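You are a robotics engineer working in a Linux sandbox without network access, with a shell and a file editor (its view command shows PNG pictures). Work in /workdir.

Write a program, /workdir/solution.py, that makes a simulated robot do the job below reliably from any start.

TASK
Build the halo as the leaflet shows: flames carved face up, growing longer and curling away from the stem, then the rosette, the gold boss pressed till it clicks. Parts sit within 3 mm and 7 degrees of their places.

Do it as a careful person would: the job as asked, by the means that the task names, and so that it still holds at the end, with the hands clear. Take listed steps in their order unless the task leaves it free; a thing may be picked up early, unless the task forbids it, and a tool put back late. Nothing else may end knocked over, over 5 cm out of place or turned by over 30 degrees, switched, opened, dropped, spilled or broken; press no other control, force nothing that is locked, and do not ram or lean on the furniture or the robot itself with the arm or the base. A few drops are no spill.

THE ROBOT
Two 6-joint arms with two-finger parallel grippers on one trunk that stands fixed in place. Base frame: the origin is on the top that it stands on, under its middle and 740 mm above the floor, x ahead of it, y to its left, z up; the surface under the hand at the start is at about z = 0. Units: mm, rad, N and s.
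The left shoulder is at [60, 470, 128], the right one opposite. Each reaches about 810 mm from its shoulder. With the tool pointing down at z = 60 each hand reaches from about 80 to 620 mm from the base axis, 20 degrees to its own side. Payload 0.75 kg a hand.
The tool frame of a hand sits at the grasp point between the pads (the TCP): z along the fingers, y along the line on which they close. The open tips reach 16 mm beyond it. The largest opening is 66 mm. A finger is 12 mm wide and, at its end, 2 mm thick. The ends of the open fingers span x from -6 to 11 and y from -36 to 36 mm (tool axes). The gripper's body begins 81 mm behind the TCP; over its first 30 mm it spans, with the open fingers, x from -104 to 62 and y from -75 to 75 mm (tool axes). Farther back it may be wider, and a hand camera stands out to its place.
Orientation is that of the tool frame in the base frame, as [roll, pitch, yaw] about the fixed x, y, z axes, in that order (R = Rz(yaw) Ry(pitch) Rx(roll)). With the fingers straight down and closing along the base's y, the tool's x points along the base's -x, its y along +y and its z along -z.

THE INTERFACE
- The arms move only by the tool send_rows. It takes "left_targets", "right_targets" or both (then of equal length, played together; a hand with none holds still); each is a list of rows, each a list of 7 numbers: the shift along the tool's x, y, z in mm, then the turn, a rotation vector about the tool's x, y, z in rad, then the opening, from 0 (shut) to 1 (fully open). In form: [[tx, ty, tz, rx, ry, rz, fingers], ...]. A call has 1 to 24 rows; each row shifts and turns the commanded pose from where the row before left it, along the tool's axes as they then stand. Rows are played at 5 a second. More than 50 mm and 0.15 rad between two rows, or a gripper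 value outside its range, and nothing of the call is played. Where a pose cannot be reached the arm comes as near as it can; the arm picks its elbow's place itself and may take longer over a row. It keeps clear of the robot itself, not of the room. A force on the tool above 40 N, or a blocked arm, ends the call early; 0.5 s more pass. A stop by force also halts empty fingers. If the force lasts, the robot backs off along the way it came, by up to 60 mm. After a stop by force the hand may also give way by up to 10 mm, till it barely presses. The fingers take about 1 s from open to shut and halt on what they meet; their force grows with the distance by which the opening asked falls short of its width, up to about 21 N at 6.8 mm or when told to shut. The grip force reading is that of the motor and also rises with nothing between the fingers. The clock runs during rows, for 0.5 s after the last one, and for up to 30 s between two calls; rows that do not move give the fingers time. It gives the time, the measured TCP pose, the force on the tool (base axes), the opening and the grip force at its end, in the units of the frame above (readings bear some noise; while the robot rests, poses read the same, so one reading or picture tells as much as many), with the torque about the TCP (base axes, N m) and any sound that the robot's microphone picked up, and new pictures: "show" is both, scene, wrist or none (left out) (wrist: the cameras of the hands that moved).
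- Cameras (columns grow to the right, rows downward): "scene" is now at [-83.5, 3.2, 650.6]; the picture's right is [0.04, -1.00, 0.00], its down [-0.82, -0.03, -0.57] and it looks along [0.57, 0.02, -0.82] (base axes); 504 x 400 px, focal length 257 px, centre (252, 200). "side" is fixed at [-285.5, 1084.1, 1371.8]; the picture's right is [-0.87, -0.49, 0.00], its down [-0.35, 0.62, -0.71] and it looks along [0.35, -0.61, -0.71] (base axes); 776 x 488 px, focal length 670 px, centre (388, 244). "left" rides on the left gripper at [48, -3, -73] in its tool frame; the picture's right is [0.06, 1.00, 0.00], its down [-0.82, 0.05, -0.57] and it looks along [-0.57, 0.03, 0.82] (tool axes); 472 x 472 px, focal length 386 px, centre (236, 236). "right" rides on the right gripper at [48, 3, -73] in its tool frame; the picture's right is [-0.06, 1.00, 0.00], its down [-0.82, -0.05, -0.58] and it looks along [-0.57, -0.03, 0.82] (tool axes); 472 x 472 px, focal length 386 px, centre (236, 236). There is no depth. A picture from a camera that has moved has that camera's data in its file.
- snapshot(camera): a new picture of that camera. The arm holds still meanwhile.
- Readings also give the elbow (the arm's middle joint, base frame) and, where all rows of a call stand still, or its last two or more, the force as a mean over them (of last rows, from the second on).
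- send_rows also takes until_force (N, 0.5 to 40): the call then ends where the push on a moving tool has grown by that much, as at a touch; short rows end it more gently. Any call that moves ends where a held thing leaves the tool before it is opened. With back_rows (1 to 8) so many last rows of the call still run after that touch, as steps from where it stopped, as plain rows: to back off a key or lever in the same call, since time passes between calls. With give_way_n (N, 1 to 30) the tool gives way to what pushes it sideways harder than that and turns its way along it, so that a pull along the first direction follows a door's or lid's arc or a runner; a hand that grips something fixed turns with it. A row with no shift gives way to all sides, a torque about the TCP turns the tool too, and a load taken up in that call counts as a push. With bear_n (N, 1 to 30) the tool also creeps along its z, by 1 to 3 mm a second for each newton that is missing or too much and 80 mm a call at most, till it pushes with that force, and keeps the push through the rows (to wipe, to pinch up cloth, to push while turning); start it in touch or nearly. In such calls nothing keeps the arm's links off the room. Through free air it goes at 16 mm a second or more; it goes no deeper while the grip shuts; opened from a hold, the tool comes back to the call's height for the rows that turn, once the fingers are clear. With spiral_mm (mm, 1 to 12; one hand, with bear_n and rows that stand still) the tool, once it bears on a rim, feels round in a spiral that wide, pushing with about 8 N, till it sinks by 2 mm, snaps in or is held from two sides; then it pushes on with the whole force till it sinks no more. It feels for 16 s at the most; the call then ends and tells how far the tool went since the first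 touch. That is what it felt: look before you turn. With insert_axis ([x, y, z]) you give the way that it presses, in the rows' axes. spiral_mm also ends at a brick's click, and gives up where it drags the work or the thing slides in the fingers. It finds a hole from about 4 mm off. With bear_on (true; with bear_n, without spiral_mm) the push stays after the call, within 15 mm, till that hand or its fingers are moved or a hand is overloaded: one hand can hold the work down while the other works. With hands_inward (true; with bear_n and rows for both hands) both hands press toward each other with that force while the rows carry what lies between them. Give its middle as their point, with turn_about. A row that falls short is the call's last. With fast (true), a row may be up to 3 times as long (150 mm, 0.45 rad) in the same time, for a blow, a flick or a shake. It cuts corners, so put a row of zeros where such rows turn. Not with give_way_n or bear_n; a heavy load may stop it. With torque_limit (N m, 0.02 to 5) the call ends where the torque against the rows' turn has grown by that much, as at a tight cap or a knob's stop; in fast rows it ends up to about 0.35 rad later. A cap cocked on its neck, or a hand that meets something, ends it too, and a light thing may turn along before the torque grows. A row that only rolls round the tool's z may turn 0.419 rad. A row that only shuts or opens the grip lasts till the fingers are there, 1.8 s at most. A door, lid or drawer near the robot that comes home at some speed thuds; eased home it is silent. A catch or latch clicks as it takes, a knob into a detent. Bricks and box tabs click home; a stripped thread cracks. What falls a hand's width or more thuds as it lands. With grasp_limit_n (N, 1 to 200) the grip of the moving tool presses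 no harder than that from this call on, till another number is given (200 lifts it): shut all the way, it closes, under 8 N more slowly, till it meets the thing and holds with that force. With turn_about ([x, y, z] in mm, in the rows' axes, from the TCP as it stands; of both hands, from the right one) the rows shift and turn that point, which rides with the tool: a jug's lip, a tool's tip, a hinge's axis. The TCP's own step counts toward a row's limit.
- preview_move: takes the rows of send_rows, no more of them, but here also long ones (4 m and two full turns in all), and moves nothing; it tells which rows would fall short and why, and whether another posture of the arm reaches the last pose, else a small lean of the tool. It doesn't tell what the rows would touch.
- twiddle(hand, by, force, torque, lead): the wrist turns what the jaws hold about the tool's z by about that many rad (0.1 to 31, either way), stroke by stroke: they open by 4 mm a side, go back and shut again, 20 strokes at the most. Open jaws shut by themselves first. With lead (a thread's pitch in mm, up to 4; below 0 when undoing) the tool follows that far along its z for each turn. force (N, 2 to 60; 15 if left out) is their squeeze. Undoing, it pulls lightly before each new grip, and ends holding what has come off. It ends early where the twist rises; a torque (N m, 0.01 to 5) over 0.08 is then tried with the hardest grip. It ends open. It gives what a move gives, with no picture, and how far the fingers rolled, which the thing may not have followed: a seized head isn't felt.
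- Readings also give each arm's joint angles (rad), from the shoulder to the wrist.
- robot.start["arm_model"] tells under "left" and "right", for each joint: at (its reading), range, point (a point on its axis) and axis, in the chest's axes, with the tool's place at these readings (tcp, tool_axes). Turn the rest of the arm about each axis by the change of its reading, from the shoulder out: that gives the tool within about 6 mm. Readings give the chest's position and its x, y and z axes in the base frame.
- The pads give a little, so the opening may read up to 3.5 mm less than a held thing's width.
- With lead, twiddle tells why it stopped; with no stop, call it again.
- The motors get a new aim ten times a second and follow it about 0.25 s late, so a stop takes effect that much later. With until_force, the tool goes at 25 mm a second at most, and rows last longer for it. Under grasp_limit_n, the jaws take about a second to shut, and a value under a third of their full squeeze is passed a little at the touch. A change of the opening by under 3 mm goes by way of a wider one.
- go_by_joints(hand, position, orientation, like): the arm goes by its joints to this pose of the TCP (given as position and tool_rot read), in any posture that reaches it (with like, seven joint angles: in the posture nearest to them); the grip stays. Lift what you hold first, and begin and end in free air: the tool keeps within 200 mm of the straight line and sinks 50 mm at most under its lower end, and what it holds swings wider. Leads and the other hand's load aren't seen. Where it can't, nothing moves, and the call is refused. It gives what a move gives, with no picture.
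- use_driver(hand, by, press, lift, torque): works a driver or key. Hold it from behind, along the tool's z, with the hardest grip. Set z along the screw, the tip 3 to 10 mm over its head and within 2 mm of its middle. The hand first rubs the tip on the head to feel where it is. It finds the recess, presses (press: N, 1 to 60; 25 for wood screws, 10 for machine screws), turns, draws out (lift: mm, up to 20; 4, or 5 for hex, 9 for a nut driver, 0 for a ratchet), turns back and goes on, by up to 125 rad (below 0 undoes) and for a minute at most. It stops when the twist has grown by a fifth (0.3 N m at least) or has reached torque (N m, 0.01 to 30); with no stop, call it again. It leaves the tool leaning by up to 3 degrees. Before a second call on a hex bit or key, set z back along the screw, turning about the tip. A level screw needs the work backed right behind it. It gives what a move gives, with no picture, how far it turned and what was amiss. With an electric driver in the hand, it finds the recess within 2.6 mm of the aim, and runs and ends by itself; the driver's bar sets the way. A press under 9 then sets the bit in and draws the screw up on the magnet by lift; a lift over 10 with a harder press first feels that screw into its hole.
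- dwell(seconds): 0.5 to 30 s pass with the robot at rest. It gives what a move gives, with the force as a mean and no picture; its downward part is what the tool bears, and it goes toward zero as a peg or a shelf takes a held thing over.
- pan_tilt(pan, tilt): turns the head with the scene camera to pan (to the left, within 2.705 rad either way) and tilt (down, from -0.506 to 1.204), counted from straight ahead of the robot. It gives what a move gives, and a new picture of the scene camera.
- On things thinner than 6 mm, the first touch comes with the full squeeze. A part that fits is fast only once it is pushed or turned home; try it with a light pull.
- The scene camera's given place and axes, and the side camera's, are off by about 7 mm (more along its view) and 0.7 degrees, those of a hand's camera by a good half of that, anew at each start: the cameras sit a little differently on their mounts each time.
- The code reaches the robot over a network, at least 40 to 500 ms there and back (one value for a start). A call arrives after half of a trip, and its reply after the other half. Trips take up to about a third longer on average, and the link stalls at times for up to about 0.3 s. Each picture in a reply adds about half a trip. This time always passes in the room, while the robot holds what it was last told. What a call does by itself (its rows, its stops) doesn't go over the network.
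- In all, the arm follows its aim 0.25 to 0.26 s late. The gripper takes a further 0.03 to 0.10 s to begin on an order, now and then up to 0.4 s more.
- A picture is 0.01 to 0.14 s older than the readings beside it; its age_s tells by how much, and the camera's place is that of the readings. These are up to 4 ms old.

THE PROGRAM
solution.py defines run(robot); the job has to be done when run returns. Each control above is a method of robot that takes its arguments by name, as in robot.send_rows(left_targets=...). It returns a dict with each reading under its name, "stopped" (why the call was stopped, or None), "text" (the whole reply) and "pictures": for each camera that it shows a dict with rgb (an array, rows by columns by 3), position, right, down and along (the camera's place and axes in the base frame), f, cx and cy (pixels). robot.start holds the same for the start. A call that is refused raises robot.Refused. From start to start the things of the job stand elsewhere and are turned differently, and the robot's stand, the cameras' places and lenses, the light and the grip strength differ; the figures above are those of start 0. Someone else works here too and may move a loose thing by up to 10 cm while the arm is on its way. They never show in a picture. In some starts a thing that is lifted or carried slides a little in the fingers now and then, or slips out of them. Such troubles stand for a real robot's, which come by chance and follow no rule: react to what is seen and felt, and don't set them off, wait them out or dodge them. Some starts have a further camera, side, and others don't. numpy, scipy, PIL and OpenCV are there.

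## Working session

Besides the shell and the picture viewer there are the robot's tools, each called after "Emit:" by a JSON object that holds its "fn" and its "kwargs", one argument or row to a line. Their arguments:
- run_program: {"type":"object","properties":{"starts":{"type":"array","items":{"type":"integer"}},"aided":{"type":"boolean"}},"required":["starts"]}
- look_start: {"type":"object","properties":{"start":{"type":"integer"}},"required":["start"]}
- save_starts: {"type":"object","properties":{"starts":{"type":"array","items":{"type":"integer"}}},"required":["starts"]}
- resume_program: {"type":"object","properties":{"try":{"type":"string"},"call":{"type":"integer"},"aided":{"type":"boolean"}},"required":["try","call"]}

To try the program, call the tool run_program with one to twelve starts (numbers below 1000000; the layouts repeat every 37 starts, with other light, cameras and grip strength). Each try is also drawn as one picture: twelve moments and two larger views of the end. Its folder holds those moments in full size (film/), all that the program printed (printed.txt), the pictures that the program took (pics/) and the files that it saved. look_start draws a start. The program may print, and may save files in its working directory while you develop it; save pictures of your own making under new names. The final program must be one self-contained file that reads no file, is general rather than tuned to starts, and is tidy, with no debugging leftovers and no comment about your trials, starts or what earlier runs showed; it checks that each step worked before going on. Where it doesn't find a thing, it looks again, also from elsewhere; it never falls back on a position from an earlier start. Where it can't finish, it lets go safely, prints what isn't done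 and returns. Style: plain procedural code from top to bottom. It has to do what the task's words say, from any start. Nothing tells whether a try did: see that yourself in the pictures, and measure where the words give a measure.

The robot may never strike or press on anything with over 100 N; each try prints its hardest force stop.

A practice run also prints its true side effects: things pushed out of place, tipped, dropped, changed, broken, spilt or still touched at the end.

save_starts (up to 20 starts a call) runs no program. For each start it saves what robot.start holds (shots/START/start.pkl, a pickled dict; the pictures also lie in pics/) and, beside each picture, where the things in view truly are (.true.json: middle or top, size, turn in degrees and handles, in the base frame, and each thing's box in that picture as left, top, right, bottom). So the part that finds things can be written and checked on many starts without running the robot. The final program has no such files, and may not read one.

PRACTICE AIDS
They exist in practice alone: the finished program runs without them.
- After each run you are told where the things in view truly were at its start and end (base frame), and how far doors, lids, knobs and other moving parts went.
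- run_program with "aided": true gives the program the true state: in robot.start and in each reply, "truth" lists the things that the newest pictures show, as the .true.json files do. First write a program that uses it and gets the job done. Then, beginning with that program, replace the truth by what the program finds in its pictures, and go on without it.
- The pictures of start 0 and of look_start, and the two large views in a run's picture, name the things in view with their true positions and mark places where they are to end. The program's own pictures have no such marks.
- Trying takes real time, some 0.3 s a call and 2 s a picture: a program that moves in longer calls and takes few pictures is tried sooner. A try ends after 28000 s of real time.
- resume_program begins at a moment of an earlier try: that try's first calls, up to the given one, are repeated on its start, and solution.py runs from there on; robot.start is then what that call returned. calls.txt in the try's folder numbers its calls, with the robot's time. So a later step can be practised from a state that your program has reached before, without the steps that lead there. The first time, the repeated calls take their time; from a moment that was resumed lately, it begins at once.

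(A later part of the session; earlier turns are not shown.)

```bash
cd /workdir && cat p/d_job.py
```

```text
# ---------------------------------------------------------------- finding the parts

CALIBRATION_SPREAD = np.r_[0.03, 0.02, 0.02, 0.06, 0.03, 0.03, 3, 3, 4, 0.007, 0.007, 0.007]
DISC_VIEWS = ((260, 0, 0.3), (200, 1, -0.15), (200, 2.4, 0.3), (180, -0.7, 0.2), (200, -2.4, 0))


def middle(name):
    return apply(ROOM['at'][name], PART[name]['centre'])


def loose():
    """The parts that are known to lie loose on the table."""
    return [name for name in ROOM['at'] if name != DISC and name not in ROOM['fitted']]


def nearest_hands(point):
    return sorted(SIDE, key=lambda hand: norm((SHOULDER[hand] - point)[:2]))


def look_at(hand, point, distance, yaw=0., tilt=0.3):
    """A picture of a point by the hand's camera, from as near to this viewpoint as the arm gets; or None."""
    sighted = ARM[hand]['mount'][:3, 3] + distance * np.array([-0.47, 0, 0.88])
    for share in (1, 0.75, 0.5, 0):
        for lean in (0, 0.2, -0.2, 0.4, -0.4, 0.6):
            axes = rz(azimuth(hand, point)) @ ry(-lean) @ rz(yaw * share) @ DOWN @ ry(tilt)
            pose = frame(point) @ axes @ frame(-sighted)
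            if (pose @ TIP)[2, 3] > TRAVEL_HEIGHT and reaches(hand, pose, 4):
                if ARM[hand]['hold'] is None:
                    ARM[hand]['grip'] = FULL_OPENING
                travel(hand, pose, look=True, still=3)
                return hand_view(hand)
    return None


def head_view():
    for hand in SIDE:
        if not ARM[hand]['parked']:
            park(hand)
    picture = ROOM['robot'].pan_tilt(pan=0., tilt=1.1)['pictures']['scene']
    dbg_other('head') #dbg
    view = view_of(picture, ROOM['head error'] @ camera_pose(picture))
    map_table(view)
    return view


def calibrate():
    """Finds the joint offsets and camera mounts of both arms that explain all their sightings of the disc."""
    first = {'left': 0, 'right': 12}

    def misfit(x):
        terms = [x[:24] / np.tile(CALIBRATION_SPREAD, 2)]
        for hand, q, seen, weight, spot in ROOM['sightings']:
            c, disc = x[first[hand]:][:12], flat(*x[24 + 3 * spot:][:3])
            error = weight @ twist(inv(forward(hand, q + c[:6]) @ mount(hand, c) @ seen) @ disc)
            terms.append(error / (1 + error @ error / 16) ** 0.25)
        return np.concatenate(terms)

    start = np.concatenate([ARM['left']['calibration'], ARM['right']['calibration'], *ROOM['spots']])
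    scale = np.r_[CALIBRATION_SPREAD, CALIBRATION_SPREAD, [3, 3, 0.03] * len(ROOM['spots'])]
    x = least_squares(misfit, start, x_scale=scale, max_nfev=12).x
    for hand in SIDE:
        ARM[hand]['calibration'] = x[first[hand]:][:12]
    ROOM['spots'] = list(x[24:].reshape(-1, 3))
    ROOM['at'][DISC] = flat(*ROOM['spots'][-1])
    dbg_note('   cal', misfit(x)[24:].std().round(2), x[:24] / np.tile([.01745] * 6 + [1] * 3 + [.01745] * 3, 2), x[-3:] * [1, 1, 57.3]) #dbg


def study_disc(viewpoints):
    """Looks at the bare disc from these viewpoints with both hands, and calibrates the arms on it."""
    disc, sure = ROOM['at'][DISC], 0
    ROOM['spots'].append(np.r_[disc[:2, 3], heading(disc)])
    for hand in nearest_hands(disc[:3, 3]):
        for viewpoint in viewpoints:
            view = look_at(hand, middle(DISC), *viewpoint)
            if view is None:
                continue
            earlier = sum(sighting[0] == hand for sighting in ROOM['sightings'])
            rough = slide(view, PART[DISC], ROOM['at'][DISC], 60 if earlier else 110,
                          np.arange(-0.2, 0.21, 0.05), (0.93, 1, 1.07))
            found = fit(view, PART[DISC], rough, (30, 30, 30, 0.1, 0.1, 0.1), (14, 10, 6, 4, 3, 2, 2))
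            error = twist(inv(ROOM['at'][DISC]) @ found['pose'])
            dbg_note('   disc', found['count'], round(found['share'], 2), show6(error)) #dbg
            if not good(found) or found['count'] < 120 or (sure > 1 and earlier > 2 and norm(error[:2]) > 20):
                continue
            covariance = 4 * inv(found['information']) + np.diag(np.repeat([0.25, 0.0015], 3) ** 2)
            weight = np.linalg.cholesky(inv(covariance)).T
            ROOM['sightings'].append((hand, view['q'], found['seen'], weight, len(ROOM['spots']) - 1))
            calibrate()
            sure += 1
    return sure >= len(viewpoints)


def find_disc():
    """Finds the bare disc with the head camera, then measures it with the hands' cameras."""
    for _ in range(3):
        view = head_view()
        matches = [match for threshold in (0.17, 0.13, 0.22) for blob in blobs(view, threshold)
                   for match in likeness(view, blob, [DISC])]
        overlap, _, rough = max(matches, key=lambda match: match[0], default=(0, DISC, None))
        if overlap > 0.65:
            ROOM['at'][DISC] = rough
            if study_disc(DISC_VIEWS):
                ROOM['head error'] = frame(ROOM['at'][DISC][:3, 3] - rough[:3, 3]) @ ROOM['head error']
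                return True
    return False


def explained(place):
    """Whether a patch seen at this place is a known part."""
    return any(norm((middle(name) - place)[:2]) < (45 if name == DISC else 17) for name in ROOM['at'])


def inspect(place):
    """Looks down on a place and notes every loose part that is in full view."""
    for hand in nearest_hands(place):
        view = look_at(hand, place, 260)
        if view is None:
            continue
        told = []
        for threshold in (0.17, 0.26):
            for blob in blobs(view, threshold):
                if blob['whole'] and not explained(blob['place']) and norm((blob['place'] - place)[:2]) < 220:
                    name, pose = identify(view, blob) or (None, None)
                    if name and name not in told + ROOM['fitted'] and not (name == DISC and ROOM['fitted']):
                        ROOM['at'][name] = level(pose)
                        told.append(name)
                        dbg_note('   found', name, show6(twist(pose))) #dbg
        return


def survey(wanted):
    """Brings the places of the parts up to date. Sweeps the table if one of those wanted is still missing."""
    view = head_view()
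    patches = [blob for blob in blobs(view, 0.17) if blob['area'] < 5000 or not ROOM['fitted']]
    for blob in sorted(patches, key=lambda blob: blob['place'][1]):
        place, missing = blob['place'], any(name not in ROOM['at'] for name in wanted)
        known_stray = any(norm(place - stray) < 15 for stray, _ in ROOM['strays'])
        if not explained(place) and (missing or not known_stray) and blob['area'] < 5000:
            inspect(place)
    ROOM['strays'] = [(blob['place'], np.sqrt(blob['area'] / 3)) for blob in patches if not explained(blob['place'])]
    for y in (-400, -240, -80, 80, 240, 400):
        for x in (150, 320, 490):
            if any(name not in ROOM['at'] for name in wanted):
                inspect(np.array([x, y, 7.]))
    return all(name in ROOM['at'] for name in wanted)


def others_in(view, name):
    """The pixels taken up by all known parts but this one."""
    mask = np.zeros_like(view['hidden'])
    for other, pose in ROOM['at'].items():
        if other != name and norm((middle(other) - view['pose'][:3, 3])[:2]) < 280:
            mask |= cover(view, PART[other], pose, 13)
    return mask


def sight(hand, name):
    """Measures a loose part from close by, near where it is thought to lie. Gives its pose, or None."""
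    view, part, pose = hand_view(hand), PART[name], ROOM['at'][name]
    rough = slide(view, part, pose, 60, np.arange(-0.15, 0.16, 0.05))
    found = fit(view, part, pose, (15, 15, 1.5, 0.01, 0.01, 0.2), (10, 8, 5, 3, 2, 2), start=rough)
    dbg_note('   sight', name, found['count'], round(found['share'], 2), show6(twist(inv(pose) @ found['pose']))) #dbg
    return found['pose'] if good(found) else None


# ---------------------------------------------------------------- planning

LEANS = [(0, 0)] + [(pitch * i, roll * j) for pitch, roll in ((0.2, 0), (0, 0.14), (0.4, 0), (0.2, 0.14), (0.4, 0.14),
                                                              (0.6, 0), (0.6, 0.14))
                    for i in ((1, -1) if pitch else (1,)) for j in ((1, -1) if roll else (1,))]


def footprint(name, pose):
    return apply(pose, PART[name]['footprint'])[:, :2]


def distance(points, name):
    return cdist(points, footprint(name, ROOM['at'][name])).min()


def open_width(name):
    return min(PART[name]['width'] + 17, FULL_OPENING)


def grasps(name, lean=(0, 0)):
    """The tool's poses in the part's frame for taking it. A flame's first one has the camera over its tenon."""
    part, (pitch, roll) = PART[name], lean
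    count = 2 if name in FLAMES else 8 if name == ROSETTE else 12
    rise = 5 * abs(pitch) + open_width(name) / 2 * abs(roll)
    return [lifted(frame(part['grip']), rise) @ rz((2 * k + (name == ROSETTE)) * np.pi / count) @ DOWN
            @ ry(pitch) @ rx(roll) @ inv(TIP) for k in range(count)]


def can_take(hand, name, pose, grasp, spare=2):
    """Whether the hand gets to a part that lies at this pose, with room for its open fingers."""
    if not reaches(hand, pose @ grasp, spare):
        return False
    half = open_width(name) / 2
    fingers = apply(pose @ grasp, [(x, side * (half + y), z) for side in (1, -1)
                                   for x, y, z in ((-2, 2, 16), (9, 2, 16), (-6, 8, 2), (11, 8, 2))])[:, :2]
    return name == DISC or all(distance(fingers, other) > 3 + spare for other in ROOM['at'] if other != name)


def strain(hand, pose):
    """A measure of how awkward a pose of the tool is for the arm."""
    q = joints_for(hand, pose)
    return max(0, 1.3 - q[2]) + 0.1 * abs(q[5])


def place_of(name, disc, turns=0):
    return disc @ PART[name]['place'] @ rz(2 * np.pi * turns / PART[name]['turns'])


def plan_fitting(name, pose, disc):
    """The hand and the upright grasp that take a part from this pose straight to its place, or None."""
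    plans = []
    for hand in SIDE:
        for grasp in grasps(name)[:1 if name in FLAMES else None]:
            if can_take(hand, name, pose, grasp):
                goal = place_of(name, disc) @ grasp
                if name not in FLAMES or reaches(hand, goal):
                    cost = strain(hand, pose @ grasp) + (2 * strain(hand, goal) if name in FLAMES else 0)
                    plans.append((cost, hand, grasp))
    return min(plans, key=lambda plan: plan[0])[1:] if plans else None


def plan_move(name, spots):
    """The hand, the plainest grasp and the first of these spots for moving a part, or None."""
    pose = ROOM['at'][name]
    for lean in LEANS:
        takes = [(hand, grasp) for hand in SIDE for grasp in grasps(name, lean) if can_take(hand, name, pose, grasp)]
        takes.sort(key=lambda take: strain(take[0], pose @ take[1]))
        for spot in spots if takes else ():
            for hand, grasp in takes:
                if can_take(hand, name, spot, grasp, 4):
                    return hand, grasp, spot
    return None


def in_the_way(name, disc):
    """The loose parts that lie where this part, or the disc, has to go."""
    points = footprint(name, place_of(name, disc))
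    return [other for other in loose() if other != name and distance(points, other) < 20]


def workable(disc, spare):
    """Whether both hands can reach every slot of a disc at this pose."""
    return (all(reaches(hand, place_of(name, disc) @ grasps(name)[0], spare) for name in FLAMES for hand in SIDE)
            and all(clear(apply(place_of(name, disc), PART[name]['footprint']), 8) for name in [DISC] + FLAMES))


def choose_site():
    """The workable pose for the disc at which the fewest parts have to be moved out of the way."""
    sites = [flat(x, 0, angle) for x in (200, 210, 220) for angle in np.arange(0, 2 * np.pi, np.pi / 60)]
    for spare in (6, 4, 2):
        costs = []
        for site in sites:
            if workable(site, spare):
                moved = {other for name in [DISC] + FLAMES for other in in_the_way(name, site)
                         if name == DISC or ORDER.index(other) > ORDER.index(name)}
                costs.append((len(moved) + site[0, 3] / 100, site))
        if costs:
            return min(costs, key=lambda cost: cost[0])[1]
    return None


def free_spots(name, near):
    """Free poses on the table, clear of the halo's site, from which a part can go straight to its place."""
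    part, site = PART[name], ROOM['site']
    size = norm(part['footprint'] - part['centre'], axis=1).max()
    places = [np.array([x, y]) for x in range(130, 480, 20) for y in range(-390, 391, 20)]
    places = [p for p in places if norm(p - site[:2, 3]) > 165 + size and clear(circle(size + 20, 0) + [*p, 0])
              and all(distance([p], other) > size + 22 for other in ROOM['at'] if other != name)
              and all(norm(p - stray[:2]) > size + radius + 35 for stray, radius in ROOM['strays'])]
    spots = []
    for p in sorted(places, key=lambda p: norm(p - near[:2]) + 2 * abs(norm(abs(p) - [60, 470]) - 360)):
        hand = nearest_hands(np.r_[p, 0])[0]
        for angle in (0, 0.7, -0.7, 1.4, -1.4, 2.1, -2.1):
            spot = flat(*p, azimuth(hand, p) + angle) @ shift(*-part['centre'][:2], 0)
            if can_take(hand, name, spot, grasps(name)[0], 6):
                spots.append(spot)
        if len(spots) > 120:
            break
    return spots


# ---------------------------------------------------------------- handling

def holds(hand, name):
    return ARM[hand]['hold'] is not None and -6 < opening(hand) - PART[name]['width'] < 7


def check_hold(hand, name):
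    """Measures how the part sits in the fingers. It must have table behind most of its outline."""
    if not holds(hand, name):
        return False
    view, part = hand_view(hand), PART[name]
    expected, hidden = tool(hand) @ ARM[hand]['hold'], others_in(view, name)
    spread = (3, 3, 2, 0.05, 0.07, 0.08) if name in FLAMES else (3, 2, 1, 0.03, 0.06, 0.06)
    found = fit(view, part, expected, spread, (16, 12, 8, 5, 3, 2, 2), hidden)
    if not good(found, 0.8):
        rough = slide(view, part, expected, 50, np.arange(-0.2, 0.21, 0.05), hidden=hidden)
        again = fit(view, part, rough, 2 * np.array(spread), (20, 16, 12, 8, 5, 3, 2, 2), hidden)
        found = max(found, again, key=lambda result: result['count'])
    dbg_note('   hold', found['count'], round(found['share'], 2), show6(twist(inv(expected) @ found['pose'])), 'vs grasp', show6(twist(ARM[hand]['grasp'] @ inv(tool(hand)) @ found['pose']))) #dbg
    if good(found, 0.55):
        ARM[hand]['hold'] = inv(tool(hand)) @ found['pose']
    return good(found, 0.55)


def let_go(hand, name, room=8, look=False):
    """Opens the fingers by so much more than the part's width and lifts them straight off it."""
    arm = ARM[hand]
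    set_grip(hand, min(max(opening(hand) + 2, PART[name]['width']) + room, FULL_OPENING))
    arm['hold'] = None
    above = joints_for(hand, lifted(tool(hand), 18))
    path = line(hand, arm['q'], above, 4) + line(hand, above, joints_for(hand, lifted(tool(hand), 45)), 14)
    drive(hand, path, learn=False, look=look)


def pick(hand, name, grasp):
    """Takes a part and lifts it. Tells whether it is in the fingers and was measured there."""
    arm = ARM[hand]
    say('pick', name, hand, show6(twist(grasp @ DOWN))) #dbg
    arm['grip'] = open_width(name)
    travel(hand, lifted(ROOM['at'][name] @ grasp, 30), look=True, still=3)
    for _ in range(3):
        pose = sight(hand, name)
        if pose is None:
            del ROOM['at'][name]
            return False
        ROOM['at'][name] = level(pose)
        pose = lifted(level(pose), pose[2, 3])
        if not can_take(hand, name, pose, grasp, -1):
            return False
        error = gap(tool(hand), pose @ grasp)
        if norm(error[:2]) < 6 and norm(error[3:]) < 0.1:
            break
        move(hand, lifted(pose @ grasp, 30), look=True, still=3)
    arrived = move(hand, pose @ grasp, 6)
    if not arrived or norm(gap(tool(hand) @ TIP, pose @ grasp @ TIP)[:3]) > 5:
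        move(hand, lifted(tool(hand), 45))
        del ROOM['at'][name]
        return False
    set_grip(hand, 0)
    arm.update(hold=inv(tool(hand)) @ pose, grasp=grasp)
    ROOM['left'] = ROOM['at'].pop(name)
    if holds(hand, name):
        move(hand, lifted(pose @ grasp, 35), 10, look=True)
        if check_hold(hand, name):
            return True
        if holds(hand, name):
            move(hand, lifted(pose @ grasp, 1), 6, learn=False)
    let_go(hand, name)
    return False


def put(hand, name, spot):
    """Lays the held part down at a spot. Tells whether it got there."""
    arm = ARM[hand]
    say('put', name, hand, show6(twist(spot))) #dbg
    travel(hand, raised(spot @ arm['grasp']), look=True)
    check_hold(hand, name)
    if not holds(hand, name):
        arm['hold'] = None
        return False
    held = spot @ arm['grasp'] @ arm['hold']
    lowest = apply(held, PART[name]['footprint'])[:, 2].min()
    pose = lifted(spot @ inv(level(held)) @ spot @ arm['grasp'], -max(lowest, -8))
    if not reaches(hand, pose):
        pose, spot = lifted(spot @ arm['grasp'], -max(lowest, -8)), level(held)
    move(hand, pose, 8, learn=False)
    let_go(hand, name)
    ROOM['at'][name] = spot
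    return True


def lay_aside(hand, name):
    """Lays the held part down on the nearest free spot."""
    spots = [spot for spot in free_spots(name, tool(hand)[:3, 3]) if can_take(hand, name, spot, ARM[hand]['grasp'])]
    return put(hand, name, (spots + [ROOM['left']])[0])


def set_aside(name):
    """Moves a part to a free spot from which it can be fitted later."""
    plan = plan_move(name, free_spots(name, middle(name)))
    if plan is None:
        return nudge(name)
    hand, grasp, spot = plan
    return pick(hand, name, grasp) and put(hand, name, spot)


def nudge(name):
    say('NUDGE needed', name) #dbg
    return False


# ---------------------------------------------------------------- building

def see_halo(hand, name, wide=False):
    """Measures the disc past the part in the hand, and updates the places of all that is fitted to it."""
    view, disc = hand_view(hand), ROOM['at'][DISC]
    hidden = cover(view, PART[name], tool(hand) @ ARM[hand]['hold'], 13)
    if name in FLAMES:
        model, hidden = PART[DISC], hidden | others_in(view, DISC)
    else:
        model = halo_model(FLAMES)
    rough = slide(view, model, disc, 30, (-0.06, -0.03, 0, 0.03, 0.06), hidden=hidden) if wide else None
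    found = max((fit(view, model, disc, (4, 4, 0.4, 0.003, 0.003, 0.05), (12, 8, 6, 4, 3, 2, 2), hidden, start)
                 for start in ([None, rough] if wide else [None])), key=lambda result: result['count'])
    dbg_note('   halo', found['count'], round(found['share'], 2), show6(twist(inv(disc) @ found['pose']))) #dbg
    if good(found, 0.55):
        move_halo(level(found['pose']))
    return good(found, 0.55)


def move_halo(disc):
    ROOM['at'].update({name: place_of(name, disc) for name in [DISC] + ROOM['fitted']})


def nose_height(hand, name):
    return apply(tool(hand) @ ARM[hand]['hold'], PART[name]['nose'])[2]


def insert(hand, name):
    """Lowers the held part into its slot, or over the peg, until it is home. Tells whether it is."""
    arm, part, flame = ARM[hand], PART[name], name in FLAMES
    entry, home = part['entry'], part['place'][2, 3]
    turns = min(range(part['turns']), key=lambda k: strain(hand, place_of(name, ROOM['at'][DISC], k) @ arm['grasp']))

    def goal():
        return level(place_of(name, ROOM['at'][DISC], turns))

    def tool_for(height):
        return lifted(goal(), height) @ inv(arm['hold'])

    for _ in range(3):
        say('insert', name, hand) #dbg
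        travel(hand, lifted(goal(), 60 if flame else 68) @ arm['grasp'], look=True, still=3)
        if not (check_hold(hand, name) if flame else holds(hand, name)) or not see_halo(hand, name, wide=True):
            return False
        if slant(arm['grasp'] @ arm['hold']) > 0.09 or not reaches(hand, tool_for(home), -3):
            return False
        move(hand, tool_for(entry + 22), 10, still=1)
        move(hand, tool_for(entry + 5), 3, look=True)
        dbg_save(name + ' hover') #dbg
        if not holds(hand, name):
            return False
        if see_halo(hand, name):
            dbg_note('   off', show6(twist(inv(goal()) @ tool(hand) @ arm['hold']))) #dbg
            wiggle(hand, goal(), part['nose'], entry + 2, entry - 6, look=flame)
            if flame and check_hold(hand, name):
                see_halo(hand, name)
            dbg_note('   off', show6(twist(inv(goal()) @ tool(hand) @ arm['hold']))) #dbg
            if holds(hand, name) and nose_height(hand, name) < entry - 3.5:
                wiggle(hand, goal(), part['nose'], nose_height(hand, name), home - 1, 0.006)
                dbg_note('   off', show6(twist(inv(goal()) @ tool(hand) @ arm['hold']))) #dbg
                if holds(hand, name) and (nose_height(hand, name) < home + 2.5 or name == BOSS):
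                    return True
        move(hand, lifted(tool(hand), entry + 12 - nose_height(hand, name)), 4, still=0, learn=False)
    return False


def seated(hand, name):
    """Looks whether a flame lies flat in its slot."""
    view, place = hand_view(hand), place_of(name, ROOM['at'][DISC])
    found = fit(view, PART[name], place, (2, 2, 3, 0.06, 0.06, 0.06), (12, 8, 5, 3, 2, 2), others_in(view, name))
    error = twist(inv(place) @ found['pose'])
    say('seated', name, found['count'], round(found['share'], 2), show6(error)) #dbg
    return good(found, 0.55) and norm(error[:3]) < 3.5 and norm(error[3:]) < 0.1


def add(name):
    """Fits one part to the halo, clearing its way and trying again where a step fails."""
    for _ in range(10):
        if not survey([name]):
            return False
        blockers = in_the_way(name, ROOM['at'][DISC])
        plan = plan_fitting(name, ROOM['at'][name], ROOM['at'][DISC])
        if blockers or plan is None:
            set_aside((blockers + [name])[0])
            continue
        hand, grasp = plan
        if not pick(hand, name, grasp):
            continue
        if insert(hand, name):
            if name == BOSS:
                dbg_save('boss on') #dbg
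                return False
            let_go(hand, name, 3.5, look=name in FLAMES)
            if name in FLAMES:
                seated(hand, name)
            ROOM['fitted'].append(name)
            move_halo(ROOM['at'][DISC])
            return True
        if holds(hand, name):
            lay_aside(hand, name)
        ARM[hand]['hold'] = None
    return False


def set_out_disc():
    """Brings the disc to where both hands reach all its slots, moving aside what lies there."""
    ROOM['site'] = choose_site()
    say('site', show6(twist(ROOM['site']))) #dbg
    for _ in range(16):
        if ROOM['site'] is None or not (DISC in ROOM['at'] or find_disc()) or not survey(PART):
            return False
        disc, site = ROOM['at'][DISC], ROOM['site']
        if norm(gap(disc, site)[:3]) < 15 and workable(disc, 1):
            ROOM['site'] = disc
            return True
        blockers = in_the_way(DISC, site)
        if blockers:
            set_aside(blockers[0])
            continue
        turned = [site @ rz(side * k * np.pi / 6) for k in range(1, 7) for side in (1, -1)]
        plan = plan_move(DISC, [site]) or plan_move(DISC, [spot for spot in turned if not in_the_way(DISC, spot)])
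        if plan is None:
            return False
        hand, grasp, spot = plan
        if pick(hand, DISC, grasp) and put(hand, DISC, spot) and not study_disc(DISC_VIEWS[1:]):
            del ROOM['at'][DISC]
    return False


def begin(robot):
    ROOM.update(robot=robot, reply=robot.start, at={}, fitted=[], strays=[], sightings=[], spots=[])
    ROOM['head error'] = np.eye(4)
    for hand in SIDE:
        pose = read_pose(robot.start, hand)
        q = inverse(hand, pose)
        ARM[hand] = dict(aim=q, q=q, grip=FULL_OPENING, hold=None, parked=False, lead=np.zeros((2, 6)),
                         calibration=np.zeros(12), mount=inv(pose) @ camera_pose(robot.start['pictures'][hand]))
    picture = robot.start['pictures']['scene']
    map_table(view_of(picture, camera_pose(picture)))


def build():
    if not (find_disc() and survey(PART) and set_out_disc()):
        return
    dbg_save('disc set') #dbg
    for name in ORDER:
        if not add(name):
            return
        dbg_save(name + ' done') #dbg


def run(robot):
    begin(robot)
    build()
    for hand in SIDE:
        park(hand)
    print('Fitted:', ROOM['fitted'])
```

```bash
cd /workdir && cat p/dbg.py; cat build.py; cat e1.py; ls runs | tail -20; cat mm.py; cat tv.py
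```

```text
import pickle, os, time
np.set_printoptions(precision=1,suppress=True,linewidth=170)
DBG=dict(calls=0,log=[],view=None,marks=[],n=0,t0=time.time())
def dbg_note(*a):
    DBG.setdefault('file',open('log.txt','a'));print(*a,file=DBG['file'],flush=True)
def say(*a):
    dbg_note('##',DBG['calls'],*a)
def show6(e): return '[%.1f %.1f %.1f | %.1f %.1f %.1f]'%tuple(np.r_[e[:3],np.degrees(e[3:])])
def dbg_call(hand,r,complete):
    DBG['calls']+=1
    extra=[l for l in r['text'].split('\n') if not l.split(':')[0] in r and not l.startswith(('left','right','chest','head','time'))]
    dbg_note(DBG['calls'],hand[0],'t%.0f'%r['time'],(tool(hand)@TIP)[:3,3],'F',r[hand+'_wrist_force'],'op',r[hand+'_opening'],'P' if r.get('pictures') else '',r.get('sound') or '','' if complete else 'STOP '+str(r['stopped']),' '.join(extra)[:300])
def dbg_miss(hand,end,run=np.zeros(6)):
    A=ARM[hand];dbg_note('    miss',show6(gap(tool(hand)@TIP,tool_at(hand,end)@TIP)),'dq',1000*(A['q']-end),'lead',1000*(A['aim']-A['q']),'run',(1000*run).astype(int))
    open('slack.txt','a').write(' '.join(map(str,[SIDE[hand],int(A['hold'] is not None),*A['q'],*A['aim'],*end,*run]))+'\n')
def dbg_flush():
    v=DBG['view']
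    if v is None or not DBG.get('draw',True): return
    o=cv2.resize(v['image'].astype(np.uint8),None,fx=1.5,fy=1.5,interpolation=cv2.INTER_CUBIC)
    for P,A in DBG['marks']:
        for p,a in zip((P+.5)*1.5-.5,A): cv2.circle(o,(int(round(p[0])),int(round(p[1]))),1,(0,255,255) if a else (255,0,255),-1)
    cv2.imwrite('v%03d.jpg'%DBG['n'],o[...,::-1])
def dbg_fit(v,P,A):
    if v is not DBG['view']: DBG.update(view=v,marks=[],n=DBG['calls'])
    DBG['marks'].append((P,A));dbg_flush()
def dbg_save(tag=''):
    pickle.dump((ARM,{k:v for k,v in ROOM.items() if k not in('robot','reply')},DBG['calls']),open('state%03d.pkl'%DBG['calls'],'wb'));say('saved',tag)
def dbg_load(robot,f):
    a,r,DBG['calls']=pickle.load(open(f,'rb'));ARM.update(a);ROOM.update(r,robot=robot,reply=robot.start)
def dbg_other(t):
    DBG['calls']+=1;dbg_note(DBG['calls'],t)
import sys,re
fs=['a_base.py','b_arm.py','c_see.py','d_job.py']
s=''.join(open('/workdir/p/'+f).read() for f in fs)
if 'final' in sys.argv:
    s=''.join(l for l in s.splitlines(True) if '#dbg' not in l)
else:
    s+='\n'+open('/workdir/p/dbg.py').read()
    for a in sys.argv[1:]: s+='\n'+open(a).read()
compile(s,'solution.py','exec')
open('/workdir/solution.py','w').write(s)
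def run(robot):
    dbg_load(robot,'/workdir/runs/014_start24/state101.pkl')
    D=ROOM['at'][DISC]
    for hand in ('right','left'):
        say(hand,1000*ARM[hand]['lead'])
        for name in FLAMES:
            G=place_of(name,D)@grasps(name)[0]
            travel(hand,lifted(G,60),still=3);say(name,ARM[hand]['q'])
            move(hand,lifted(G,38),10,still=1)
            move(hand,lifted(G,21),3)
            send(hand,[],still=20);dbg_miss(hand,joints_for(hand,lifted(G,21)))
003_start0
004_start30
005_start24
006_start24
007_start24
008_start24
009_start24
010_start24
011_start24
012_start24
013_start24
014_start24
015_start24
import sys,glob
from ml import grid
from PIL import Image
import numpy as np
fs=[f for a in sys.argv[3:] for f in sorted(glob.glob(a))]
grid([np.array(Image.open(f).convert('RGB').resize((472,int(472*Image.open(f).size[1]/Image.open(f).size[0])),Image.LANCZOS)) for f in fs],[f.split('/')[-1] for f in fs],'v/a.png',int(sys.argv[1]),float(sys.argv[2]))
import sys,os
src=''.join(open('/workdir/p/'+f).read() for f in ('a_base.py','b_arm.py','c_see.py','d_job.py','dbg.py'))
exec(src)
os.chdir('/workdir')
from truths import truth as TR
NAME={'halo disc':DISC,'lotus rosette':ROSETTE,'gold boss':BOSS}
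def tpose(t):
    n=NAME.get(t['name'],t['name']);a=np.radians(t['yaw'])
    if n==DISC: return flat(*t['centre'][:2],a+np.pi/2)@shift(26,0,0)
    if n not in FLAMES: return flat(*t['centre'][:2],a)
    P=PART[n]['solids'][0][0];return flat(*t['centre'][:2],a)@frame(-(P.min(0)+P.max(0))/2)
def places(st): return {NAME.get(n,n):tpose(t) for n,t in TR(st).items()}
def setup(st):
    s=pickle.load(open(f'/workdir/shots/{st}/start.pkl','rb'));ROOM.update(reply=s)
    for h in SIDE:
        T=read_pose(s,h);ARM[h]=dict(aim=inverse(h,T),q=inverse(h,T),calibration=np.zeros(12),mount=inv(T)@camera_pose(s['pictures'][h]),lead=np.zeros((2,6)),hold=None,parked=False,grip=66)
    p=s['pictures']['scene'];v=view_of(p,camera_pose(p));map_table(v);return s,v
DBG['draw']=False
def dbg_note(*a): pass
if __name__=='__main__':
  for st in range(37):
    s,v=setup(st);P=places(st);B=blobs(v,.17)
    C={n:apply(T,PART[n]['centre']) if n in PART else T[:3,3] for n,T in P.items()}
    miss=[n[:9] for n in PART if n in C and min(norm((b['place']-C[n])[:2]) for b in B)>25]
    extra=[(b['place'][:2].round().tolist(),int(b['area'])) for b in B if min(norm((b['place']-c)[:2]) for c in C.values())>30]
    d=max([r for b in B for r in likeness(v,b,[DISC])],key=lambda r:r[0],default=None)
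    ys,ft=ROOM['foot'];lf=P.get('halo leaflet')
    print(st,'wall',ROOM['right wall'],ROOM['back wall'],'foot',[int(np.interp(y,ys,ft)) for y in range(-400,500,100)],'L',None if lf is None else (lf[:2,3]-[96,0]),'disc',d and (round(d[0],2),show6(gap(d[2],P[DISC]))),miss,extra)
```

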